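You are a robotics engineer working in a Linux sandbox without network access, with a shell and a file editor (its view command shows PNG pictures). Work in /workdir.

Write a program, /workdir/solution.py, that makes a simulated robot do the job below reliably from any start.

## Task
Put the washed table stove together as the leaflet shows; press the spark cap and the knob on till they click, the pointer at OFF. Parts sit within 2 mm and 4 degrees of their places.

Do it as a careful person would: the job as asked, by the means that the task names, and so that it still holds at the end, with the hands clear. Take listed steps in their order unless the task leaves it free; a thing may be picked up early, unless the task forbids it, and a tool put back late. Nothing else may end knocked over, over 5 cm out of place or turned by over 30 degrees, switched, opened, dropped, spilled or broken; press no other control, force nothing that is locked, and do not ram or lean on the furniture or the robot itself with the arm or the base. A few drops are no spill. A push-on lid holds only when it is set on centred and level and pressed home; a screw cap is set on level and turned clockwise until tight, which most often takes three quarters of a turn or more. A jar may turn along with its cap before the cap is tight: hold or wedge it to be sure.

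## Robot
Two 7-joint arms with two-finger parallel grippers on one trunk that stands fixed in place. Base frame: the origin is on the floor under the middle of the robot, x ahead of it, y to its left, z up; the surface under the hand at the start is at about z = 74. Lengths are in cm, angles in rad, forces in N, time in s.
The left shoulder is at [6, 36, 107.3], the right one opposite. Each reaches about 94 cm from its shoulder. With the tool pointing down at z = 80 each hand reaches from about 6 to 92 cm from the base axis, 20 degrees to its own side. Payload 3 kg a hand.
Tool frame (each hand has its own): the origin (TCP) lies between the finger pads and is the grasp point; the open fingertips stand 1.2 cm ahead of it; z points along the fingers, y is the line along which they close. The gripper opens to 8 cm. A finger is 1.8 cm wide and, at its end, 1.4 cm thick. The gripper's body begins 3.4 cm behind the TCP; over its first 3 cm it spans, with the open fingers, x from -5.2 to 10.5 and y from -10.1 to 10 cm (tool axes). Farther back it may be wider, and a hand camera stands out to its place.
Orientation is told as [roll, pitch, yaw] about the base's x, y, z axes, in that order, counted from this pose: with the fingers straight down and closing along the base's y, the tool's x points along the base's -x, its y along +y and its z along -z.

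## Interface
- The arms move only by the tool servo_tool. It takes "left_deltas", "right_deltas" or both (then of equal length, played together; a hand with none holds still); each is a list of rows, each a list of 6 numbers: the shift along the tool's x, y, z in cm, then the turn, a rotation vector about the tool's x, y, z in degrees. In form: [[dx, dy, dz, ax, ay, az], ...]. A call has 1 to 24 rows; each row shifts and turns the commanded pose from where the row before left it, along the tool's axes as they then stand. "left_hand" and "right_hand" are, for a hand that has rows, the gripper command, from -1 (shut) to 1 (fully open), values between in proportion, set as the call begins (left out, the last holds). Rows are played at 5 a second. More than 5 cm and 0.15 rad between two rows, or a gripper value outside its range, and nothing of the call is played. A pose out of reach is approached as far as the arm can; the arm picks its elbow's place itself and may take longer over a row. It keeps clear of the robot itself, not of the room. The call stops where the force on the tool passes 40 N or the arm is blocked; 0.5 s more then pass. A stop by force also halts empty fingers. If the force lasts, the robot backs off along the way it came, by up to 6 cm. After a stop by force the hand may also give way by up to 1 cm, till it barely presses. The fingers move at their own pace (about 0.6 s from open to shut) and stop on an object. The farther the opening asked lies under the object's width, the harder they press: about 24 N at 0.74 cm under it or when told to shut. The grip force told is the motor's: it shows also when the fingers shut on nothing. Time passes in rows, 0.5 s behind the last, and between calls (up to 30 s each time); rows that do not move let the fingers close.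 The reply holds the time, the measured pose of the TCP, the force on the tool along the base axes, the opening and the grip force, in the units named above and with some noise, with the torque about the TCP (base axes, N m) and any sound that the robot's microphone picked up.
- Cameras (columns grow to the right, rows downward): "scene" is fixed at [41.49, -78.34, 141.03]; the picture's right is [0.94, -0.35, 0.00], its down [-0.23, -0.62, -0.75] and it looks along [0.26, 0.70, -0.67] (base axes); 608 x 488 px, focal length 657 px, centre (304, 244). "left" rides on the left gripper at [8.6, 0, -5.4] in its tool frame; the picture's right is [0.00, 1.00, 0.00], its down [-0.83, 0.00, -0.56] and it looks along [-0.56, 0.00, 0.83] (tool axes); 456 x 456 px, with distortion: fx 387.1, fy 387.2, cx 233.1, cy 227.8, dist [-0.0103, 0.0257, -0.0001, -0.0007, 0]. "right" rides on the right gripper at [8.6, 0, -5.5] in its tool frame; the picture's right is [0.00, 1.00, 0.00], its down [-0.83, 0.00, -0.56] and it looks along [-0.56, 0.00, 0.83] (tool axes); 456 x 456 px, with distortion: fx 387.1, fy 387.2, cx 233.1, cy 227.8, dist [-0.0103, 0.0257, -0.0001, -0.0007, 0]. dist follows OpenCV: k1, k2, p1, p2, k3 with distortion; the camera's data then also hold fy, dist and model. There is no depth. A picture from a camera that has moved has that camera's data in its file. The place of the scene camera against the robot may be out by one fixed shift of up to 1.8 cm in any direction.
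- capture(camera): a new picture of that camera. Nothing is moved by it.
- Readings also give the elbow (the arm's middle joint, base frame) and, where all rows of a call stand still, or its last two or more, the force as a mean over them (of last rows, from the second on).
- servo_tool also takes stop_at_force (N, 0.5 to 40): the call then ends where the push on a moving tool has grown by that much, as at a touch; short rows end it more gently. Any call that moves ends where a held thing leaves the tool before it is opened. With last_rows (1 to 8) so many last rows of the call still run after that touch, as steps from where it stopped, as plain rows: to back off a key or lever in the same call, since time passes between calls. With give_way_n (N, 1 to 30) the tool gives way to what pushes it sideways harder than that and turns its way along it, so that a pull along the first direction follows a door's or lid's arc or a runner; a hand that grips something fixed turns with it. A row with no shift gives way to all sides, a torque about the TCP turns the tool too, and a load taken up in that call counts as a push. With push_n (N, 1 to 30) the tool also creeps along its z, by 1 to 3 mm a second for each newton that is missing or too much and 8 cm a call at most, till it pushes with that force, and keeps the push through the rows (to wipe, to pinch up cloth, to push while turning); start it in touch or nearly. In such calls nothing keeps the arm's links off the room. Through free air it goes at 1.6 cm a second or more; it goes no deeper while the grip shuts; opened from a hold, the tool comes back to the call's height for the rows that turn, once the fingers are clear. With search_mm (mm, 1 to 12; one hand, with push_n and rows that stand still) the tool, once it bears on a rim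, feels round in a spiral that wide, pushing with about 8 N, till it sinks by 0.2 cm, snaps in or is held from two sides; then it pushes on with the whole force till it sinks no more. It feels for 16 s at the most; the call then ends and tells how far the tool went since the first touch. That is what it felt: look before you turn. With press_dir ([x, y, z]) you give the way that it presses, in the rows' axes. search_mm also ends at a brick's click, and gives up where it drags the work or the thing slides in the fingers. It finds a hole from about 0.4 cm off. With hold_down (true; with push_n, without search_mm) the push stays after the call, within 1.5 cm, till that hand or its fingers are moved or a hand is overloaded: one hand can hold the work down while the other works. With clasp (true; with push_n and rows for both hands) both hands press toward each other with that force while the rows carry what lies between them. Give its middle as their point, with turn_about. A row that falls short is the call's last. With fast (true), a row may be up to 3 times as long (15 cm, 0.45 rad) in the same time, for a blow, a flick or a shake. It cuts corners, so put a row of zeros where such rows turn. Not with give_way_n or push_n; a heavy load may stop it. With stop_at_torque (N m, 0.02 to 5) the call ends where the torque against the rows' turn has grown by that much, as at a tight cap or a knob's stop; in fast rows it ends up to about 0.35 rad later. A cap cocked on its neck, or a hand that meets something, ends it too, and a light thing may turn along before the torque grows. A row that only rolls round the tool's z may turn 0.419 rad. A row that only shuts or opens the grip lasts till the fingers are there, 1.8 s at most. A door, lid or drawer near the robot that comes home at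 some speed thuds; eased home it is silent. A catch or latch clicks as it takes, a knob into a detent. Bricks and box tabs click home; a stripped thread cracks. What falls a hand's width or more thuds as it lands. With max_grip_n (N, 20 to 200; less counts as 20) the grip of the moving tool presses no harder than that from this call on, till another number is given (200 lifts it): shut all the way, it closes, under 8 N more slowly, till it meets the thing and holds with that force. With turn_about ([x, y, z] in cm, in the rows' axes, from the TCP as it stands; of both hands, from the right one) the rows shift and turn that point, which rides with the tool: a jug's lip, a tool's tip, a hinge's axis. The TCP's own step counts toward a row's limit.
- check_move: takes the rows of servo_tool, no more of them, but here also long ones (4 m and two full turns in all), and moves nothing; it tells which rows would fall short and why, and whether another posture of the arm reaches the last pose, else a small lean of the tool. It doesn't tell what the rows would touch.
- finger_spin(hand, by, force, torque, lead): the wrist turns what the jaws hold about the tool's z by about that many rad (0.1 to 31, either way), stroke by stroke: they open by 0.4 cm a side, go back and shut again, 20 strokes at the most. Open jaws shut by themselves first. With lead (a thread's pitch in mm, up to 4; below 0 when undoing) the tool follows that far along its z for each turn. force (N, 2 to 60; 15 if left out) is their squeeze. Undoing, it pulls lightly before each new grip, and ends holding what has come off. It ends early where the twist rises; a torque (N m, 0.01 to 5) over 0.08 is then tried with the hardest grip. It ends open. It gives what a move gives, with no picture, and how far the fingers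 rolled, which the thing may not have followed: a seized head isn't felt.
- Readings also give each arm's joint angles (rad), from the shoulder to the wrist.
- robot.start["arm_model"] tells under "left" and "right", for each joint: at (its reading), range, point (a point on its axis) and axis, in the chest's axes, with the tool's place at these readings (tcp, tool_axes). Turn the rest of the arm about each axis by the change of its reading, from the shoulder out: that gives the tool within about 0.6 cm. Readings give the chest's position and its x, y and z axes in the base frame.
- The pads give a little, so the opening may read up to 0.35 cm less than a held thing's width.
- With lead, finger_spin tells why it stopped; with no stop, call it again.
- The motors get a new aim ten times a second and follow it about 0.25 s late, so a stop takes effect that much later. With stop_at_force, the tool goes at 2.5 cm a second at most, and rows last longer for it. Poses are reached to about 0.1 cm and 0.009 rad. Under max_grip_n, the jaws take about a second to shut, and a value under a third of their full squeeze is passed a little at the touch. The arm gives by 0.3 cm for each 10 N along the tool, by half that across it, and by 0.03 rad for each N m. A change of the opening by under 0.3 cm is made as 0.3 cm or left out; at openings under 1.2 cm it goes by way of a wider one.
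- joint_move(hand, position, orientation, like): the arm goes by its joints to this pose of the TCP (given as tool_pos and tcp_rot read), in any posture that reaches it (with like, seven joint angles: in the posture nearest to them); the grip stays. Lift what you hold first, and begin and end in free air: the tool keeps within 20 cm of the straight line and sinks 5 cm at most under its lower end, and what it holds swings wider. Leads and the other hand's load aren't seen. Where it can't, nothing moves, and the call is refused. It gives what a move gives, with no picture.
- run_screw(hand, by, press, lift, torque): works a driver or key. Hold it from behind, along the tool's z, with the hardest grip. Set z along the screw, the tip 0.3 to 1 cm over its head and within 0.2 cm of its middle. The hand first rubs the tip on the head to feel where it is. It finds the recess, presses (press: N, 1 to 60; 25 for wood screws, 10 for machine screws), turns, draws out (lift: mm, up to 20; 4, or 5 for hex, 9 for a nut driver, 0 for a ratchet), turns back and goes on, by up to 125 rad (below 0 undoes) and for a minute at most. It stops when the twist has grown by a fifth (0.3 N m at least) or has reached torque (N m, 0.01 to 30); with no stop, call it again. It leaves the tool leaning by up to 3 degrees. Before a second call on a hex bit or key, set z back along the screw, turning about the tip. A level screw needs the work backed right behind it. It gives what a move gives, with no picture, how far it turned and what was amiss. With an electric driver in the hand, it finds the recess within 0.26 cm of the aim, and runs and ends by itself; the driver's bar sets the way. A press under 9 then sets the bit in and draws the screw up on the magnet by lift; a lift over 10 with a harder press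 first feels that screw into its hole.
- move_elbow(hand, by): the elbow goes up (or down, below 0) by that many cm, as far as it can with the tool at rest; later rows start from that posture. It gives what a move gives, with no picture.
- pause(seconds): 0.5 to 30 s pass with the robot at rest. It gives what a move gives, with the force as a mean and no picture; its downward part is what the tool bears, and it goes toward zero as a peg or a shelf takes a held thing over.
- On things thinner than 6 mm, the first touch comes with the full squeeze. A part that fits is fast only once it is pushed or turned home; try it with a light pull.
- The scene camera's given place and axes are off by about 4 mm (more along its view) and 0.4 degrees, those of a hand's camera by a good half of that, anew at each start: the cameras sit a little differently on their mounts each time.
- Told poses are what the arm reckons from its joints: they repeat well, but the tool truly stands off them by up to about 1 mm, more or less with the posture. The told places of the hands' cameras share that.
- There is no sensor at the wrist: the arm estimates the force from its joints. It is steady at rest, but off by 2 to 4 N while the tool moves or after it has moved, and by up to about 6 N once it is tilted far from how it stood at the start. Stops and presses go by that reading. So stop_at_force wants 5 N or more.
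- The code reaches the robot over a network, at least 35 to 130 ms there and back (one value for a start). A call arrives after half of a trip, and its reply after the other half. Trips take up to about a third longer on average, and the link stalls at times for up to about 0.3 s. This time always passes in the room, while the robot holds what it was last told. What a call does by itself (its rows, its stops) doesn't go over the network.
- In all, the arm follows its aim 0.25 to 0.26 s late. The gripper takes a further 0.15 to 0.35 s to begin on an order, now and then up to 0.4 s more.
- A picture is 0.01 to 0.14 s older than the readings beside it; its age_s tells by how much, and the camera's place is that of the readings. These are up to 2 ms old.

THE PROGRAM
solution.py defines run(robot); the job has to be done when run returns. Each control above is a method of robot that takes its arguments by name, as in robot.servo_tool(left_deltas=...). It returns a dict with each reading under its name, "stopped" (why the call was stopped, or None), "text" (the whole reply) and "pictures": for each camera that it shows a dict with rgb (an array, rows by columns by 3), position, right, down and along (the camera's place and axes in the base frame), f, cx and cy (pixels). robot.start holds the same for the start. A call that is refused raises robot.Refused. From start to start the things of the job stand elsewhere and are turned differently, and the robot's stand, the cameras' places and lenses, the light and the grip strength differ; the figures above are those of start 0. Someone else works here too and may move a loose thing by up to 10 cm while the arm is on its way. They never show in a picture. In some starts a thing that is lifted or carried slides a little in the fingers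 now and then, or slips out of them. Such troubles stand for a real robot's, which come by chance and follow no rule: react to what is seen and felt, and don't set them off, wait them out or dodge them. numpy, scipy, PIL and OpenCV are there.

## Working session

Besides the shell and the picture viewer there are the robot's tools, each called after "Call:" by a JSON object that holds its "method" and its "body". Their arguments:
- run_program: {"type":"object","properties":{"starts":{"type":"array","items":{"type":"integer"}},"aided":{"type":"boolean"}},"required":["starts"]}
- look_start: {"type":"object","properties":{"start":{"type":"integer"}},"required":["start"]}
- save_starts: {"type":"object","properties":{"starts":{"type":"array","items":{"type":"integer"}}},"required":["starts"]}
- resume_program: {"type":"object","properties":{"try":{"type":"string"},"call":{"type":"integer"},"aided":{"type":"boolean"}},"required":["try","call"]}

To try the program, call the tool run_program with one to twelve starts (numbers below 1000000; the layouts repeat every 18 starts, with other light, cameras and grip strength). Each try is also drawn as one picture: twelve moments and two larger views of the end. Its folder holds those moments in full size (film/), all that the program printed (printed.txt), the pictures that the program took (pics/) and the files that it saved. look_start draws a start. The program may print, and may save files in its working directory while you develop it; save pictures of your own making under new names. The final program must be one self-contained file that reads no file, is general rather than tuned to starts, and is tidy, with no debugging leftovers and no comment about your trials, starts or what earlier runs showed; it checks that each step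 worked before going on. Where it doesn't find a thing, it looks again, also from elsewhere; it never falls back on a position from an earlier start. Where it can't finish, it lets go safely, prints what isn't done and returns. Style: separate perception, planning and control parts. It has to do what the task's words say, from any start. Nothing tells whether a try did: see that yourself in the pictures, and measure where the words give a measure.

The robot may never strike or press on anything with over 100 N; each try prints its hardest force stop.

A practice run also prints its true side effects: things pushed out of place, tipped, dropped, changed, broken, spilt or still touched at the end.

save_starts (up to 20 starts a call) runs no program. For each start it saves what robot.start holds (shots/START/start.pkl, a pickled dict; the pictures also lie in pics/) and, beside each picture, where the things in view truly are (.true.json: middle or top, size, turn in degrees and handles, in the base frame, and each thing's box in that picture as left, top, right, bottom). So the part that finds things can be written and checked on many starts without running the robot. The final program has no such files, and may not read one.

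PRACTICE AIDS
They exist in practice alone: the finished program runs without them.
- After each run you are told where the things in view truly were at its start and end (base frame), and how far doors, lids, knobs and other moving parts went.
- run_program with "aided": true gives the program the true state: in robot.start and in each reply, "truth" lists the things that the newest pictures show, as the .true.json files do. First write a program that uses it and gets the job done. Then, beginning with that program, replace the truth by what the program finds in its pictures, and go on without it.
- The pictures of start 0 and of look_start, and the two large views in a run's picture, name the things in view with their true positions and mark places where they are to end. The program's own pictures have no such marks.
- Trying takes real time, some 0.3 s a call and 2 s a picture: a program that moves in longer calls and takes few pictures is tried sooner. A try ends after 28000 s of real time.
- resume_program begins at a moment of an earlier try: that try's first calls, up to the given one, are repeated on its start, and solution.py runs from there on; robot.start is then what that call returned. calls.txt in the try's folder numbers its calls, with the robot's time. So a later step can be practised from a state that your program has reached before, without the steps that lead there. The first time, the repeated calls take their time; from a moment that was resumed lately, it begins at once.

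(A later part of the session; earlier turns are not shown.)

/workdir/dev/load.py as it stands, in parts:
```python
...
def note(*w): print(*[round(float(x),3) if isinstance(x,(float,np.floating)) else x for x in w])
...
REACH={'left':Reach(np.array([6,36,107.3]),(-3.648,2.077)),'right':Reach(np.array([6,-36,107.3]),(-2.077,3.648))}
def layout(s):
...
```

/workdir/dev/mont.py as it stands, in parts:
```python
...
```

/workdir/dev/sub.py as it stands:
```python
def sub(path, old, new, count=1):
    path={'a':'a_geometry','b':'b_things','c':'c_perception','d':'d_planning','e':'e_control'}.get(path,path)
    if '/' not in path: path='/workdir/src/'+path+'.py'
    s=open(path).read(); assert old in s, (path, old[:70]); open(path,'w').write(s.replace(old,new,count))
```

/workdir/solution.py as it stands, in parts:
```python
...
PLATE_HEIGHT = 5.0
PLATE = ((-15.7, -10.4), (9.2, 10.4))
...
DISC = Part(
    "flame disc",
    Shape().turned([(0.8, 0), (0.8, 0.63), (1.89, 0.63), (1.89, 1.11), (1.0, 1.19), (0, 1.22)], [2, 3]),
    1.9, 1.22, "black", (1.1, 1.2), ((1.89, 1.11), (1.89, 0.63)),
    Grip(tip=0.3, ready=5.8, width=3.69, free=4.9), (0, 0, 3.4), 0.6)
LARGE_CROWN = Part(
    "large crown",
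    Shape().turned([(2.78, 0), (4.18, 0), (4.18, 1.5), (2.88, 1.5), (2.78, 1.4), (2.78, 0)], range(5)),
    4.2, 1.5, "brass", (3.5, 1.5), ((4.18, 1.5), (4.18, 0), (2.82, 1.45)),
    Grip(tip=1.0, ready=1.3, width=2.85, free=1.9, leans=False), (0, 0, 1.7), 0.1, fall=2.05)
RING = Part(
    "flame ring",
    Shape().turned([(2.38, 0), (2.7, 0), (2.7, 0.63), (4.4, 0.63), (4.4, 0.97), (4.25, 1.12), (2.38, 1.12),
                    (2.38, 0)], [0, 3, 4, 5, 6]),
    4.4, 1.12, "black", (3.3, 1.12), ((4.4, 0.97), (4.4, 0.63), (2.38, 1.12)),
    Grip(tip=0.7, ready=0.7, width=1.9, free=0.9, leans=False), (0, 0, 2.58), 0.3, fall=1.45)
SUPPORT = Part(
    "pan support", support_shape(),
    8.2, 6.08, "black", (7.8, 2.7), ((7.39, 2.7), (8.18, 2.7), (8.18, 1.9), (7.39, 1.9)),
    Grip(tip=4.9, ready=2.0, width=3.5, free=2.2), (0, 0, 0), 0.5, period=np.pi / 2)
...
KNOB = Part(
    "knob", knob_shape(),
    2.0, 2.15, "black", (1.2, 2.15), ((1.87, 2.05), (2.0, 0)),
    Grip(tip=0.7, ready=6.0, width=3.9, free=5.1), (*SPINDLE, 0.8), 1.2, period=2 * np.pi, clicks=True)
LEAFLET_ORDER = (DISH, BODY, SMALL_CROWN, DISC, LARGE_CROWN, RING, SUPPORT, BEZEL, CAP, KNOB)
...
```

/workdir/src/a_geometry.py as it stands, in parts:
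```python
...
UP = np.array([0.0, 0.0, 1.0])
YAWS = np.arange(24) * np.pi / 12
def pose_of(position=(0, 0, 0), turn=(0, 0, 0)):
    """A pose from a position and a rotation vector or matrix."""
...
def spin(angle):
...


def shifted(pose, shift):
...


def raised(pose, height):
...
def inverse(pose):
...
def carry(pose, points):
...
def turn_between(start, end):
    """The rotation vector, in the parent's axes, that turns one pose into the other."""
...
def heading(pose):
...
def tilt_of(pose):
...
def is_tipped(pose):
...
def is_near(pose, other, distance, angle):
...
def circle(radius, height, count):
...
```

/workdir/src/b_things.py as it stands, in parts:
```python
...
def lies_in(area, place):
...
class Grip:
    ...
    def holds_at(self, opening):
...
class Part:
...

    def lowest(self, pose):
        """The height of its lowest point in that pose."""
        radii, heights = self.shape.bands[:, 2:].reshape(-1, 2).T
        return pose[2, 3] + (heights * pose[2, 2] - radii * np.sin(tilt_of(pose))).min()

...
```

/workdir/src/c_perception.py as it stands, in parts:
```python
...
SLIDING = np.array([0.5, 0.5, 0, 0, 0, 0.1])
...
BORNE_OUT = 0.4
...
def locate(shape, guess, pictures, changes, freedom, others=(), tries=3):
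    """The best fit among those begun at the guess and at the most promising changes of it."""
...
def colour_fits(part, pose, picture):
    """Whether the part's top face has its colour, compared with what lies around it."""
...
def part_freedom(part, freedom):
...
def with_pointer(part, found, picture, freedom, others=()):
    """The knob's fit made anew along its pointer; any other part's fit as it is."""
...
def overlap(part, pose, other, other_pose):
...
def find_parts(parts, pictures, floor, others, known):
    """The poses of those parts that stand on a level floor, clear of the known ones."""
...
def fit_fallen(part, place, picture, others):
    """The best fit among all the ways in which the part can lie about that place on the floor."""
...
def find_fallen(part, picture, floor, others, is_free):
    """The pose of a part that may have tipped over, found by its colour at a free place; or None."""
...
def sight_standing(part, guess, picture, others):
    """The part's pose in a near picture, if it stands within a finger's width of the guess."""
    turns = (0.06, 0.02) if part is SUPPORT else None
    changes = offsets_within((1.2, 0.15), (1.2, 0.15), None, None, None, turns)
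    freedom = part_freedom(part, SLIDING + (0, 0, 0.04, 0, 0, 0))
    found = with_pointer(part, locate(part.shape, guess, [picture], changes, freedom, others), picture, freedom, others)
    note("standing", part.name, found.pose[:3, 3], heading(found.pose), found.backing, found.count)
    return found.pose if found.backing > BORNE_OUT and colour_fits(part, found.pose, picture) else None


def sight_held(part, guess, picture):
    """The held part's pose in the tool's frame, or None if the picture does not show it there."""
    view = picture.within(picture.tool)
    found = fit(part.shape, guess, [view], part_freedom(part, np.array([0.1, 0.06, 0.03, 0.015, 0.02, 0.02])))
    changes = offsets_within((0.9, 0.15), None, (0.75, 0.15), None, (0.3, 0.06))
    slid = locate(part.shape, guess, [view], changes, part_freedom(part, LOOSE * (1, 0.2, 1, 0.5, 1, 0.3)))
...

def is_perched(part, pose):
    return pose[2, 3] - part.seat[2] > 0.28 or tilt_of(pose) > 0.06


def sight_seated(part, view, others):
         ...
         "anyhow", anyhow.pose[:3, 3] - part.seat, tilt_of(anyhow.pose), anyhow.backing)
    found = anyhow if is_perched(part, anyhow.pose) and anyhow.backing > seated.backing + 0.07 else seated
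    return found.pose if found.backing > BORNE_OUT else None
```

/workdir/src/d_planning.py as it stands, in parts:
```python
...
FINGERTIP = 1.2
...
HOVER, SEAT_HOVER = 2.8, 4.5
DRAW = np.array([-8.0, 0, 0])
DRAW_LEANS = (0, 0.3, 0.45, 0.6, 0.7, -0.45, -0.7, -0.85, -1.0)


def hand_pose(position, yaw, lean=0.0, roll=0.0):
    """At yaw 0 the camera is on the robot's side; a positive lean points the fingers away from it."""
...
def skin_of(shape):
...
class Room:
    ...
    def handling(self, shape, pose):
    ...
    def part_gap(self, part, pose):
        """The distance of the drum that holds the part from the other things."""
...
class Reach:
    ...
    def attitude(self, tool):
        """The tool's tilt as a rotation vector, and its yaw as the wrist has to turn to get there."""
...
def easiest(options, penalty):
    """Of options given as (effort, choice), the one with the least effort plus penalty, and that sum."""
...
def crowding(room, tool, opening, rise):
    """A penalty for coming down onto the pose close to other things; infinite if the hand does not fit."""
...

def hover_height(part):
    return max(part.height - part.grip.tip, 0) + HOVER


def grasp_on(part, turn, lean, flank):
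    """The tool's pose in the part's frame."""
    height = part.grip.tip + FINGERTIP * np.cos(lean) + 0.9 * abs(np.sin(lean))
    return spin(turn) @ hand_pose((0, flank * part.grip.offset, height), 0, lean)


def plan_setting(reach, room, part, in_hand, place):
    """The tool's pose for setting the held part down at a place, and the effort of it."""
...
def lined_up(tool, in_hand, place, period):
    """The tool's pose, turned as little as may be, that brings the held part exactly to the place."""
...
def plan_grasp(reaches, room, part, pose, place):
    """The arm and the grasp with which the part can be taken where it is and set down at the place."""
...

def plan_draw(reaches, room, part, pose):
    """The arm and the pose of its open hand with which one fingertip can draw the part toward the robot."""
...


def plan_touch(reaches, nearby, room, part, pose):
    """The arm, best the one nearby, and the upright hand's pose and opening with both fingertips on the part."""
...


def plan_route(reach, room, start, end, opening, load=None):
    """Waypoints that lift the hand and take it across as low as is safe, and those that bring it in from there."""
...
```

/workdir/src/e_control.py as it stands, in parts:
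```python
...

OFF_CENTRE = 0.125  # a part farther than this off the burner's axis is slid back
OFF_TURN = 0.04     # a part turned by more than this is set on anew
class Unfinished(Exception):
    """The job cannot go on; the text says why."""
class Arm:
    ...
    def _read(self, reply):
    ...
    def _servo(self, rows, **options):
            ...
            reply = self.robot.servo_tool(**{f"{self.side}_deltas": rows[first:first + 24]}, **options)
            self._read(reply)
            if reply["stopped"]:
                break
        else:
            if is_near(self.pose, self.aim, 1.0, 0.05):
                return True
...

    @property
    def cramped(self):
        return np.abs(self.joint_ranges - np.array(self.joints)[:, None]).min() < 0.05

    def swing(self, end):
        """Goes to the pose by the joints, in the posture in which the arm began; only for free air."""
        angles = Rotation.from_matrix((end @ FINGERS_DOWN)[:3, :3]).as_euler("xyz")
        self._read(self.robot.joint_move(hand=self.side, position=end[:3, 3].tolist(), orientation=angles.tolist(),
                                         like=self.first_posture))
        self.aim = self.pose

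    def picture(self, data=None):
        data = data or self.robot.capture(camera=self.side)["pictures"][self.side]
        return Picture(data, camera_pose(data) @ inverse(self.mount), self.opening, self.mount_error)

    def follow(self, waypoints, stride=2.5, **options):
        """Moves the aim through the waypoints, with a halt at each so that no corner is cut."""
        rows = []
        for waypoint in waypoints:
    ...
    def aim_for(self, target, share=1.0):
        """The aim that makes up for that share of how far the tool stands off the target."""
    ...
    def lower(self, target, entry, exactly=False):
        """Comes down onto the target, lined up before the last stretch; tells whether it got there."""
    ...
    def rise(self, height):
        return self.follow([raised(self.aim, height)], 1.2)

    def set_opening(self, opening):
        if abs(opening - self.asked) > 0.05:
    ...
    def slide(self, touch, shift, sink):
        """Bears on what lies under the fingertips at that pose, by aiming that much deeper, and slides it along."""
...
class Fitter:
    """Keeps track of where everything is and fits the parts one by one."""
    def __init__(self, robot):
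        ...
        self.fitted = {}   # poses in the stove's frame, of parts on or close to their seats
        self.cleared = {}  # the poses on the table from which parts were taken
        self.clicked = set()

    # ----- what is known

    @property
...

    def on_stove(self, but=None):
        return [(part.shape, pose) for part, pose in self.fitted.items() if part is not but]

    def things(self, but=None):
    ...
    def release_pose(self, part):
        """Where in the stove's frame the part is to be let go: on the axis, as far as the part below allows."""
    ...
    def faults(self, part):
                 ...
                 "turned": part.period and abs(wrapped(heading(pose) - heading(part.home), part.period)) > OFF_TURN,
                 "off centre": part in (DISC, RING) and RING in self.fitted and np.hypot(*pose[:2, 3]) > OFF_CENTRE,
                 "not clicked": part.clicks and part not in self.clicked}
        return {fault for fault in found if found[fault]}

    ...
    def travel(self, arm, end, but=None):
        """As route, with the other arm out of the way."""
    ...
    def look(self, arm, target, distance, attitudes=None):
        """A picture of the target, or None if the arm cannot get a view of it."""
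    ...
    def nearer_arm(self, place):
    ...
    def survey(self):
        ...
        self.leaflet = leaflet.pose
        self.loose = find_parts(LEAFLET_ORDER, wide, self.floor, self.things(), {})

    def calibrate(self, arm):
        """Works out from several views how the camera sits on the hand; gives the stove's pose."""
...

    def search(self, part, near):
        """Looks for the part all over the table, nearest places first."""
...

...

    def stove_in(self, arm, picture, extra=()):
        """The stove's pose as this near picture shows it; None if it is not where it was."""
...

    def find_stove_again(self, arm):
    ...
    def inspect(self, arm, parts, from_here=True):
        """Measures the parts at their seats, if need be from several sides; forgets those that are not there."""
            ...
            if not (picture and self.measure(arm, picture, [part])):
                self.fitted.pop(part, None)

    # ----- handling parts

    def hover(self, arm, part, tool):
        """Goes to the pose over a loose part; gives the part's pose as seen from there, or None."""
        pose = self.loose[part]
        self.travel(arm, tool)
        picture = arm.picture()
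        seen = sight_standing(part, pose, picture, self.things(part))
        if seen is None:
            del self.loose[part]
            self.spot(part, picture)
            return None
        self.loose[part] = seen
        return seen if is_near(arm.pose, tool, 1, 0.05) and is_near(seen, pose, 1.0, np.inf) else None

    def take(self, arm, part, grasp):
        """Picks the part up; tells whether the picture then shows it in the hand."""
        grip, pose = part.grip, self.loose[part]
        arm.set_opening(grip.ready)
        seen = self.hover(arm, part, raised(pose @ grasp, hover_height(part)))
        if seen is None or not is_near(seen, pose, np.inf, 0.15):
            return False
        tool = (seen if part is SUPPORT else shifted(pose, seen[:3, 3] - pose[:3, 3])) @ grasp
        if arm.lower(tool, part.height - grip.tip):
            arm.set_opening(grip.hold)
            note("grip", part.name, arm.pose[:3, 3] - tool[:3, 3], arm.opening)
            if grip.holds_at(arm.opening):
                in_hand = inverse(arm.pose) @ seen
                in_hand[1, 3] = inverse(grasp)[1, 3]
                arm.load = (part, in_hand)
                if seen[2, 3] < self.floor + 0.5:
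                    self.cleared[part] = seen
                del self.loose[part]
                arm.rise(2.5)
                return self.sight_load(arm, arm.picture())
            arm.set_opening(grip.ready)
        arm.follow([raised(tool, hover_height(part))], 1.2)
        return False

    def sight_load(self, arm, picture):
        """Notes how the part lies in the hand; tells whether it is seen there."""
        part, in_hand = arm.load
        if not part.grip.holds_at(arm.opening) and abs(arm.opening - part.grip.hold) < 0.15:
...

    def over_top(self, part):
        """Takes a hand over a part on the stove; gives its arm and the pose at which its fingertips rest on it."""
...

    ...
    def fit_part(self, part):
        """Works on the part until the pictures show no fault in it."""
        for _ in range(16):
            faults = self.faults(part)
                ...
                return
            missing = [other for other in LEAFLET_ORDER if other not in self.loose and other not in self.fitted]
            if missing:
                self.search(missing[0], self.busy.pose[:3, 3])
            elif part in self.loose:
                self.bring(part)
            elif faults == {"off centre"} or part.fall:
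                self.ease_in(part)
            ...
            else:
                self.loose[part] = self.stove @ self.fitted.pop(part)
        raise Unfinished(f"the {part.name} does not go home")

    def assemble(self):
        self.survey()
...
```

```bash
cd /workdir/dev && cat > p6.py <<'E'
from sub import sub
import re
# ---- planning
sub('d','''DRAW = np.array([-8.0, 0, 0])
DRAW_LEANS = (0, 0.3, 0.45, 0.6, 0.7, -0.45, -0.7, -0.85, -1.0)
''','''LEAN_LIMITS = (-0.85, 0.52)  # the hand's back and its camera meet the table beyond these
DRAWS = np.array([(-8.0, 0, 0), (-6, -5, 0), (-6, 5, 0), (0, -6, 0), (0, 6, 0), (-4, 0, 0)])
''')
s=open('/workdir/src/d_planning.py').read()
a=s.index('def plan_draw('); b=s.index('def plan_touch(')
s=s[:a]+'''def fingertip_depth(lean):
    """How far under the TCP the fingertips reach."""
    return FINGERTIP * np.cos(lean) + 0.9 * abs(np.sin(lean))


def righting_lean(in_hand):
    """The hand's lean that brings the held part as near to upright as the table allows."""
    return np.clip(np.arctan2(-in_hand[0, 2], -in_hand[2, 2]), *LEAN_LIMITS)


def footing(part, in_hand):
    """The level frame, told in the tool's, on which the held part comes down in that lean."""
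    lean = righting_lean(in_hand)
    tool = hand_pose(0, 0, lean)
    pose = tool @ in_hand
    level = min(part.lowest(pose), -fingertip_depth(lean) - 0.1)
    return inverse(tool) @ pose_of((*carry(pose, part.height / 2 * UP)[:2], level))


def plan_righting(reaches, room, part, pose):
    """The arm and the leaning grasp with which a tipped part can be taken and turned farthest back."""
    middle, options = carry(pose, (part.height + part.grip.tip) / 2 * UP), []
    yaws = YAWS if tilt_of(pose) > 3 else np.arctan2(pose[1, 2], pose[0, 2]) + np.array([0, np.pi])
    for side, yaw, lean in itertools.product(reaches, yaws, np.linspace(*LEAN_LIMITS, 9)):
        tool = hand_pose(middle, yaw, lean)
        tool = raised(tool, max(part.lowest(pose) + 0.2 + fingertip_depth(lean) - middle[2], 0))
        in_hand = inverse(tool) @ pose
        then = righting_lean(in_hand)
        left_over = tilt_of(hand_pose(0, 0, then) @ in_hand)
        if left_over < tilt_of(pose) - 0.5:
            effort = reaches[side].effort(tool) + 12 * abs(then) + 50 * left_over
            options.append((effort, (side, inverse(in_hand))))
    around = room.handling(part.shape, pose)
    return easiest(options, lambda choice: crowding(around, pose @ choice[1], part.grip.ready, hover_height(part)))[0]


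def drawing_hands():
    """Poses of the open hand, about a point that one fingertip touches while the other stays level or higher."""
    tips = np.array([(x, y, FINGERTIP) for x in (-0.9, 0.9) for y in (4.1, 5.2)])
    tilts = [(0, 0, 0)] + [turn for size in (0.3, 0.45, 0.6, 0.75) for turn in circle(size, 0, 12)]
    for tilt, yaw, finger in itertools.product(tilts, YAWS, (-1, 1)):
        tool = pose_of(turn=tilt) @ hand_pose(0, yaw)
        corners = carry(tool, tips * (1, finger, 1))
        if finger * tool[2, 1] < 0.02:
            yield shifted(tool, -corners[corners[:, 2] < corners[:, 2].min() + 0.12].mean(0))


def plan_draw(reaches, room, part, pose, shifts):
    """The arm, its open hand's pose and the first of the shifts by which a fingertip can draw the part aside."""
    radius, height = part.touch
    spot = carry(pose, part.height / 2 * UP) + (-radius, 0, 0)
    spot[2] = carry(pose, skin_of(part.shape))[:, 2].max() if is_tipped(pose) else pose[2, 3] + height
    tools = [shifted(tool, spot) for tool in drawing_hands()]
    options = [(reaches[side].effort(tool), (side, tool)) for side in reaches for tool in tools]

    def penalty(choice):
        first = crowding(room, choice[1], 8, HOVER)
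        return first if np.isinf(first) else first + sum(crowding(room, shifted(choice[1], share * shift), 8, HOVER)
                                                         for share in (0.5, 1))

    for shift in shifts:
        if min(room.part_gap(part, shifted(pose, share * shift)) for share in (0.25, 0.5, 0.75, 1)) > 0.3:
            choice = easiest(options, penalty)[0]
            if choice:
                return *choice, shift
    return None


'''+s[b:]
s=s.replace('''    height = part.grip.tip + FINGERTIP * np.cos(lean) + 0.9 * abs(np.sin(lean))
    return spin(turn) @ hand_pose((0, flank * part.grip.offset, height), 0, lean)''','''    return spin(turn) @ hand_pose((0, flank * part.grip.offset, part.grip.tip + fingertip_depth(lean)), 0, lean)''')
f='''def fingertip_depth(lean):
    """How far under the TCP the fingertips reach."""
    return FINGERTIP * np.cos(lean) + 0.9 * abs(np.sin(lean))


'''
s=s.replace(f,'').replace('def hover_height(',f+'def hover_height(')
open('/workdir/src/d_planning.py','w').write(s)
sub('c','''    freedom = part_freedom(part, SLIDING + (0, 0, 0.04, 0, 0, 0))
    found = with_pointer(part, locate(part.shape, guess, [picture], changes, freedom, others), picture, freedom, others)
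    note("standing", part.name, found.pose[:3, 3], heading(found.pose), found.backing, found.count)
    return found.pose if found.backing > BORNE_OUT and colour_fits(part, found.pose, picture) else None
''','''    freedom = part_freedom(part, SLIDING + (0, 0, 0.04, 0, 0, 0))
    found = with_pointer(part, locate(part.shape, guess, [picture], changes, freedom, others), picture, freedom, others)
    note("standing", part.name, found.pose[:3, 3], heading(found.pose), found.backing, found.count)
    return found.pose if found.backing > BORNE_OUT and colour_fits(part, found.pose, picture) else None


def sight_fallen(part, guess, picture, others):
    """The pose of a part that has had a fall, in a near picture; None if it does not lie about there."""
    found = fit_fallen(part, np.array([*part.middle(guess)[:2], part.lowest(guess)]), picture, others)
    return found.pose if found.backing > BORNE_OUT else None
''')
sub('b','''    def lowest(self, pose):''','''    def middle(self, pose):
        return carry(pose, self.height / 2 * UP)

    def lowest(self, pose):''')
sub('d','carry(pose, part.height / 2 * UP)','part.middle(pose)',2)
sub('c','''def is_perched(part, pose):
    return pose[2, 3] - part.seat[2] > 0.28 or tilt_of(pose) > 0.06
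''','''def is_perched(part, pose):
    """Whether the part lies on its seat's rim; one that is pressed on may stand higher until then."""
    return pose[2, 3] - part.seat[2] > (part.entry - 0.15 if part.clicks else 0.28) or tilt_of(pose) > 0.06
''')
sub('c','found = anyhow if is_perched(part, anyhow.pose) and anyhow.backing > seated.backing + 0.07 else seated','''proud = is_perched(part, anyhow.pose) or anyhow.pose[2, 3] > part.seat[2] + 0.28
    found = anyhow if proud and anyhow.backing > seated.backing + 0.07 else seated''')
# ---- control
sub('e','OFF_CENTRE = 0.125 ','OFF_CENTRE = 0.12  ')
sub('e','''            self._read(reply)
            if reply["stopped"]:
                break
''','''            self._read(reply)
            if reply["stopped"]:
                self.check_grip()
                break
''')
sub('e','''    @property
    def cramped(self):''','''    def check_grip(self):
        """Notes it if the jaws have gone on to where they were told: then the part has left them."""
        if self.load and not self.load[0].grip.holds_at(self.opening):
            self._read(self.robot.pause(seconds=1.0))
            if abs(self.opening - self.asked) < 0.15:
                note("lost", self.load[0].name, self.pose[:3, 3], self.opening)
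                self.load = None

    @property
    def cramped(self):''')
sub('e','''        return self.follow([raised(self.aim, height)], 1.2)
''','''        self.follow([raised(self.aim, height)], 1.2)
        self.aim = self.pose
''')
sub('e','''        self.clicked = set()
''','''        self.clicked = set()
        self.fallen = set()  # parts that may have tipped over
        self.last_seen = None  # where to begin looking for parts that are missing
''')
sub('e','''    def on_stove(self, but=None):''','''    @property
    def missing(self):
        return [part for part in LEAFLET_ORDER if part not in self.loose and part not in self.fitted]

    def floor_at(self, place):
        """The height of the plate or the table at that place; None beyond the worktop."""
        place = carry(inverse(self.stove), place)
        return self.floor + PLATE_HEIGHT * lies_in(PLATE, place) if lies_in(WORKTOP, place) else None

    def is_free(self, part, place):
        """Whether the part could lie at that place without being another thing."""
        return self.floor_at(place) == place[2] and not any(overlap(part, pose_of(place), *other)
                                                            for other in self.whereabouts().items())

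    def whereabouts(self):
        return {**self.loose, **{part: self.stove @ pose for part, pose in self.fitted.items() if part is not SUPPORT}}

    def on_stove(self, but=None):''')
sub('e','''                 "off centre": part in (DISC, RING) and RING in self.fitted and np.hypot(*pose[:2, 3]) > OFF_CENTRE,
''','''                 "off centre": part in ((DISC, RING) if RING in self.fitted else (LARGE_CROWN,))
                 and np.hypot(*pose[:2, 3]) > OFF_CENTRE,
''')
s=open('/workdir/src/e_control.py').read()
a=s.index('    def search(self'); b=s.index('    def stove_in(')
s=s[:a]+'''    def search(self):
        """Looks for the missing parts where one was last seen, and from there on all over the table."""
        near = np.array([*self.last_seen[:2], self.floor_at(self.last_seen) or self.floor])
        spots = [carry(self.stove, (x, y, -PLATE_HEIGHT)) for x in (-14, 1, 16) for y in (-32, -17, 0, 17, 34)]
        spots.sort(key=lambda spot: np.linalg.norm((spot - near)[:2]))
        for spot, distance in [(near, 28)] + [(spot, 36) for spot in spots]:
            picture = self.look(self.nearer_arm(spot), spot, distance)
            if picture:
                self.spot(picture)
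            if not self.missing:
                return
        raise Unfinished(f"the {self.missing[0].name} is not to be found")

    def spot(self, picture):
        """Notes where the picture shows missing parts, on the table or on the stove's plate."""
        for floor in (self.floor, self.floor + PLATE_HEIGHT):
            standing = [part for part in self.missing if part not in self.fallen]
            found = find_parts(standing, [picture], floor, self.things(), self.loose) if standing else {}
            self.loose.update({part: pose for part, pose in found.items() if self.floor_at(pose[:3, 3]) == floor})
            for part in self.fallen.intersection(self.missing):
                pose = find_fallen(part, picture, floor, self.things(), functools.partial(self.is_free, part))
                if pose is not None:
                    self.loose[part] = found[part] = pose
            for part in found: note("spotted", part.name, part.middle(found[part]), tilt_of(found[part]), part in self.loose)

    def lose_sight(self, part, place, fallen=False):
        self.loose.pop(part, None)
        self.last_seen = place
        if fallen and part.tilts:
            self.fallen.add(part)

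'''+s[b:]
a=s.index('    def hover(self'); b=s.index('    def over_top(')
s=s[:a]+'''    def hover(self, arm, part, tool):
        """Goes to the pose over a loose part; gives the part's pose as seen from there, or None if it has moved."""
        pose = self.loose[part]
        arrived = self.travel(arm, tool)
        picture = arm.picture()
        seen = (sight_fallen if part in self.fallen else sight_standing)(part, pose, picture, self.things(part))
        if seen is None:
            self.lose_sight(part, pose[:3, 3])
            self.spot(picture)
            return None
        self.loose[part] = seen
        if not arrived:
            self.doubt_surroundings(part)
        return seen if arrived and np.linalg.norm(part.middle(seen) - part.middle(pose)) < 1 else None

    def doubt_surroundings(self, part):
        """Something was in the hand's way: the parts around are to be looked for anew."""
        place = self.loose[part][:3, 3]
        for other, pose in list(self.loose.items()):
            if np.linalg.norm(pose[:3, 3] - place) < 20 and pose[2, 3] < self.floor + PLATE_HEIGHT - 1:
                self.lose_sight(other, place, fallen=other is part)

    def take(self, arm, part, grasp):
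        """Picks the part up; tells whether it is then in the hand."""
        grip, pose = part.grip, self.loose[part]
        arm.set_opening(grip.ready)
        seen = self.hover(arm, part, raised(pose @ grasp, hover_height(part)))
        if seen is None or not is_near(seen, pose, np.inf, 0.15):
            return False
        tool = seen @ grasp if part is SUPPORT else shifted(pose @ grasp, part.middle(seen) - part.middle(pose))
        if arm.lower(tool, part.height - grip.tip):
            arm.set_opening(grip.hold)
            note("grip", part.name, arm.pose[:3, 3] - tool[:3, 3], arm.opening)
            if grip.holds_at(arm.opening):
                in_hand = inverse(arm.pose) @ seen
                in_hand[1, 3] = inverse(grasp)[1, 3]
                arm.load = (part, in_hand)
                if part.lowest(seen) < self.floor + 0.5:
                    self.cleared.append(pose_of((*part.middle(seen)[:2], self.floor)))
                del self.loose[part]
                arm.rise(2.5)
                return True
            arm.set_opening(grip.ready)
        arm.follow([raised(tool, hover_height(part))], 1.2)
        self.doubt_surroundings(part)
        return False

    def sight_load(self, arm, picture):
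        """Notes how the part lies in the hand; tells whether it is seen there."""
        arm.check_grip()
        seen = sight_held(*arm.load, picture) if arm.load else None
        if seen is not None:
            arm.load = (arm.load[0], seen)
        return seen is not None

    def put_on_seat(self, arm, part):
        """Carries the held part over its seat, lowers it and lets go; tells whether that worked."""
        if not self.sight_load(arm, arm.picture()):
            return False
        for _ in range(6):
            if not arm.load:
                break
            in_hand = arm.load[1]
            tool, _ = plan_setting(arm.reach, self.room(), part, in_hand, self.stove @ self.release_pose(part))
            if tool is None:
                break
            arrived = self.travel(arm, raised(tool, SEAT_HOVER - part.fall))
            picture = arm.picture()
            if not self.sight_load(arm, picture):
                break
            stove = self.stove_in(arm, picture, [(part.shape, picture.tool @ arm.load[1])])
            if stove is None:
                self.find_stove_again(arm)
            elif arrived and is_near(arm.load[1], in_hand, 0.3, 0.05):
                tool = lined_up(tool, arm.load[1], stove @ self.release_pose(part), part.period)
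                arm.lower(tool, part.entry, exactly=True)
                arrived = is_near(arm.pose, tool, part.entry - 0.3 if part.clicks else 0.25, 0.05)
                note("set", part.name, arrived, arm.pose[:3, 3] - tool[:3, 3], turn_between(tool, arm.pose))
                if arrived:
                    self.let_go(arm, part)
                    return True
                arm.follow([raised(tool, SEAT_HOVER - part.fall)], 1.2)
        return False

    def let_go(self, arm, part):
        arm.load = None
        arm.set_opening(part.grip.free)
        arm.rise(SEAT_HOVER)

    def put_back(self, arm):
        """Sets the held part down, as upright as may be, where it or another part lay on the table."""
        part, foot, room = arm.load[0], footing(*arm.load), self.room()
        for place in sorted(self.cleared[::-1], key=lambda place: -min(room.part_gap(part, raised(place, 0.3)), 3)):
            tool, _ = plan_setting(arm.reach, room, part, foot, place)
            if tool is not None and self.travel(arm, raised(tool, SEAT_HOVER)):
                arm.follow([raised(tool, 0.6)], 0.6, **arm.GUARD)
                arm.follow([arm.aim_for(tool)], 0.2, **arm.GUARD)
                note("putback", part.name, place[:3, 3], arm.reach.attitude(tool), arm.pose[:3, 3] - tool[:3, 3])
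                self.let_go(arm, part)
            if not arm.load:
                return
        raise Unfinished(f"there is no place to set the {part.name} down")

    def draw_aside(self, part):
        """Draws a part that no hand can get around to an opener place, with one fingertip."""
        pose = self.loose[part]
        shifts = [shift for shift in DRAWS if self.floor_at(pose[:3, 3] + 1.5 * shift) == self.floor_at(pose[:3, 3])]
        choice = plan_draw(self.reaches, self.room(part), part, pose, shifts)
        if choice is None:
            raise Unfinished(f"no hand can get at the {part.name}")
        side, tool, shift = choice
        arm = self.arms[side]
        note("draw", part.name, arm.side, arm.reach.attitude(tool), shift)
        arm.set_opening(8)
        seen = self.hover(arm, part, raised(tool, HOVER))
        if seen is not None:
            tool = shifted(tool, part.middle(seen) - part.middle(pose))
            arm.slide(tool, shift, 0.35)
            self.loose[part] = shifted(seen, (arm.pose - tool)[:3, 3] * (1, 1, 0))
            arm.rise(HOVER)

    def bring(self, part):
        """Takes the loose part to its seat; one that has tipped over is first stood up on the table."""
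        pose, room, seat = self.loose[part], self.room(part), self.stove @ self.release_pose(part)
        tipped = is_tipped(pose)
        choice = plan_righting(self.reaches, room, part, pose) if tipped else plan_grasp(self.reaches, room, part, pose, seat)
        if choice is None:
            self.draw_aside(part)
            return
        arm = self.arms[choice[0]]
        note("plan", part.name, arm.side, arm.reach.attitude(pose @ choice[1]))
        if not self.take(arm, part, choice[1]):
            return
        clicks = arm.clicks
        seated = not tipped and self.put_on_seat(arm, part)
        if arm.load:
            self.put_back(arm)
        self.lose_sight(part, arm.pose[:3, 3], fallen=not seated)
        if seated or np.linalg.norm((arm.pose - seat)[:2, 3]) < part.grip.offset + 3:
            if part.clicks and arm.clicks > clicks:
                self.clicked.add(part)
            self.fitted[part] = part.home
            self.inspect(arm, [part, DISC] if part is RING else [part])

'''+s[b:]
s=s.replace('''            missing = [other for other in LEAFLET_ORDER if other not in self.loose and other not in self.fitted]
            if missing:
                self.search(missing[0], self.busy.pose[:3, 3])
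''','''            if self.missing:
                self.search()
''')
s=s.replace('''        self.cleared = {}  # the poses on the table from which parts were taken''','''        self.cleared = []  # the places on the table from which parts were taken''')
s=s.replace('''        self.loose = find_parts(LEAFLET_ORDER, wide, self.floor, self.things(), {})
''','''        self.loose = find_parts(LEAFLET_ORDER, wide, self.floor, self.things(), {})
        self.last_seen = carry(self.stove, (-19, 3, 0))
''')
s=s.replace('''                self.fitted.pop(part, None)
''','''                self.fitted.pop(part, None)
                self.lose_sight(part, carry(self.stove, part.seat), fallen=True)
''')
s=s.replace('''            elif faults == {"off centre"} or part.fall:''','''            elif faults == {"off centre"} or part.fall:''')
s=s.replace('''                self.loose[part] = self.stove @ self.fitted.pop(part)
''','''                self.loose[part] = self.stove @ self.fitted.pop(part)
                self.fallen.discard(part)
                self.clicked.discard(part)
''')
s=s.replace('for _ in range(16):','for _ in range(24):')
open('/workdir/src/e_control.py','w').write(s)
E
python3 p6.py; cat > u6.py <<'E'
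"""random displacements: can the planner get every part?"""
from load import *
rng=np.random.default_rng(int(sys.argv[1])); bad=0; draws=0; N=int(sys.argv[2])
for it in range(N):
    s=rng.integers(18); st,L,loose=layout(s); k=rng.integers(10); p=LEAFLET_ORDER[k]
    if len(sys.argv)>3: p=KNOB; k=9
    if p not in loose: continue
    F=Fitter.__new__(Fitter); F.stove=st; F.leaflet=L; F.loose=loose; F.fitted={}
    for _ in range(200):
        a=rng.uniform(0,6.28); pose=shifted(loose[p],rng.uniform(4,10)*np.array([np.cos(a),np.sin(a),0])); rel=pose[:3,3]-st[:3,3]
        if F.room(p).part_gap(p,raised(pose,0.25))>1 and -22<rel[0]-p.radius and rel[0]+p.radius<27 and abs(rel[1])+p.radius<44 and not lies_in(PLATE,rel) and not (pose[0,3]>L[0,3] and abs(pose[1,3]-L[1,3])<21): break
    else: continue
    loose[p]=pose
    for q in LEAFLET_ORDER[:k]: loose.pop(q,None); F.fitted[q]=q.home
    tag=''; t=time.time()
    for j in range(4):
        c=plan_grasp(REACH,F.room(p),p,loose[p],st@F.release_pose(p))
        if c: break
        pose=loose[p]; shifts=[sh for sh in DRAWS if F.floor_at(pose[:3,3]+1.5*sh)==F.floor_at(pose[:3,3])]
        d=plan_draw(REACH,F.room(p),p,pose,shifts)
        if d is None: break
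        R=REACH[d[0]]; tl,yw=R.attitude(d[1]); ok=bool(plan_route(R,F.room(),hand_pose((38,1.25*R.shoulder[1],102),0),raised(d[1],HOVER),8))
        tag+=f"[{d[0][0]}{np.degrees(yw):.0f}/{np.round(np.degrees(tl[:2]))} {d[2][:2]} {ok}]"; loose[p]=shifted(pose,d[2])
    if tag or not c: print(s,p.name,'rel',rel[:2],'leaf',(L-st)[:2,3],tag,'OK' if c else 'FAIL',round(time.time()-t),flush=True)
    bad+=not c; draws+=bool(tag)
print('bad',bad,'draws',draws,'of',N)
E
(timeout 550 python3 u6.py 1 150 > /tmp/a.txt &  timeout 550 python3 u6.py 2 40 k > /tmp/b.txt; wait); cat /tmp/a.txt /tmp/b.txt
```

```text
8 small crown rel [18.37 20.68] leaf [13.8 -8. ] [l-30/[ -0. -34.] [-6.  5.] True] OK 7
12 knob rel [ 18.64 -31.34] leaf [13.7  -7.42] [r-90/[26.  0.] [-8.  0.] True] OK 2
0 knob rel [ 16.68 -36.14] leaf [13.8 -8. ] [r-75/[0. 0.] [-8.  0.] True] OK 1
13 knob rel [ 22.8  -38.21] leaf [13.1  -6.77] [r-15/[-13. -22.] [-8.  0.] True] OK 1
0 knob rel [ 22.09 -36.28] leaf [13.8 -8. ] [r-0/[ -0. -34.] [-8.  0.] True] OK 1
bad 0 draws 5 of 150
15 knob rel [ 10.4  -27.65] leaf [13.8 -8. ] [r-15/[0. 0.] [-8.  0.] True] OK 1
17 knob rel [ 18.18 -34.59] leaf [13.3  -8.48] [r90/[17.  0.] [-8.  0.] True] OK 1
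0 knob rel [ 21.65 -34.85] leaf [13.8 -8. ]  FAIL 1
9 knob rel [ 23.85 -31.51] leaf [12.3 -6.3]  FAIL 1
13 knob rel [ 23.98 -33.49] leaf [13.1  -6.77]  FAIL 3
0 knob rel [ 21.64 -32.86] leaf [13.8 -8. ]  FAIL 1
11 knob rel [ 21.42 -39.52] leaf [12.9  -6.58] [r-15/[-13. -22.] [-8.  0.] True] OK 1
9 knob rel [ 24.06 -36.97] leaf [12.3 -6.3]  FAIL 1
bad 5 draws 3 of 40
```

```bash
cd /workdir; wc -l src/*.py; cat dev/build.sh; ls dev runs | head -100
```

```text
  199 src/a_geometry.py
  192 src/b_things.py
  466 src/c_perception.py
  309 src/d_planning.py
  619 src/e_control.py
 1785 total
#!/bin/bash
# build.sh [extra files]: development build
cd /workdir; cat src/[a-e]_*.py dev/debug_tail.py "$@" > solution.py; python3 -c "import ast;ast.parse(open('solution.py').read())"
dev:
build.sh
cal0.pkl
debug_tail.py
e1.py
e2.py
e3.py
e4.py
e5.py
e6.py
e7.py
leaf.png
lib0.py
lib1.py
load.py
m1.png
m2.png
m3.png
mont.py
p1.py
p2.py
p3.py
p4.py
p5.py
p6.py
s1.py
scenes0.png
scenes1.png
scenes2.png
sub.py
t1.py
t2.py
t3.py
t4.py
t5.py
tab.py
u1.py
u2.py
u3.py
u4.py
u5.py
u6.py
v1.py
v2.py
v3.py
v4.py
v5.py
v6.py
v7.py
v8.py
v9.py
vis0.py
w1.py
w2.py
x1.py

runs:
002_start0
003_start0
004_start0
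005_start0
006_start0
007_start0
008_start0
009_start0
010_start0
011_start1
012_start18
012_start20
012_start21
012_start22
012_start23
012_start24
013_start12
014_start12
015_start11
016_start11
017_start13
018_start8
019_start36
019_start47
020_start38
020_start39
020_start40
020_start41
020_start42
020_start43
020_start45
020_start48
020_start49
020_start52
020_start53
020_start65
```

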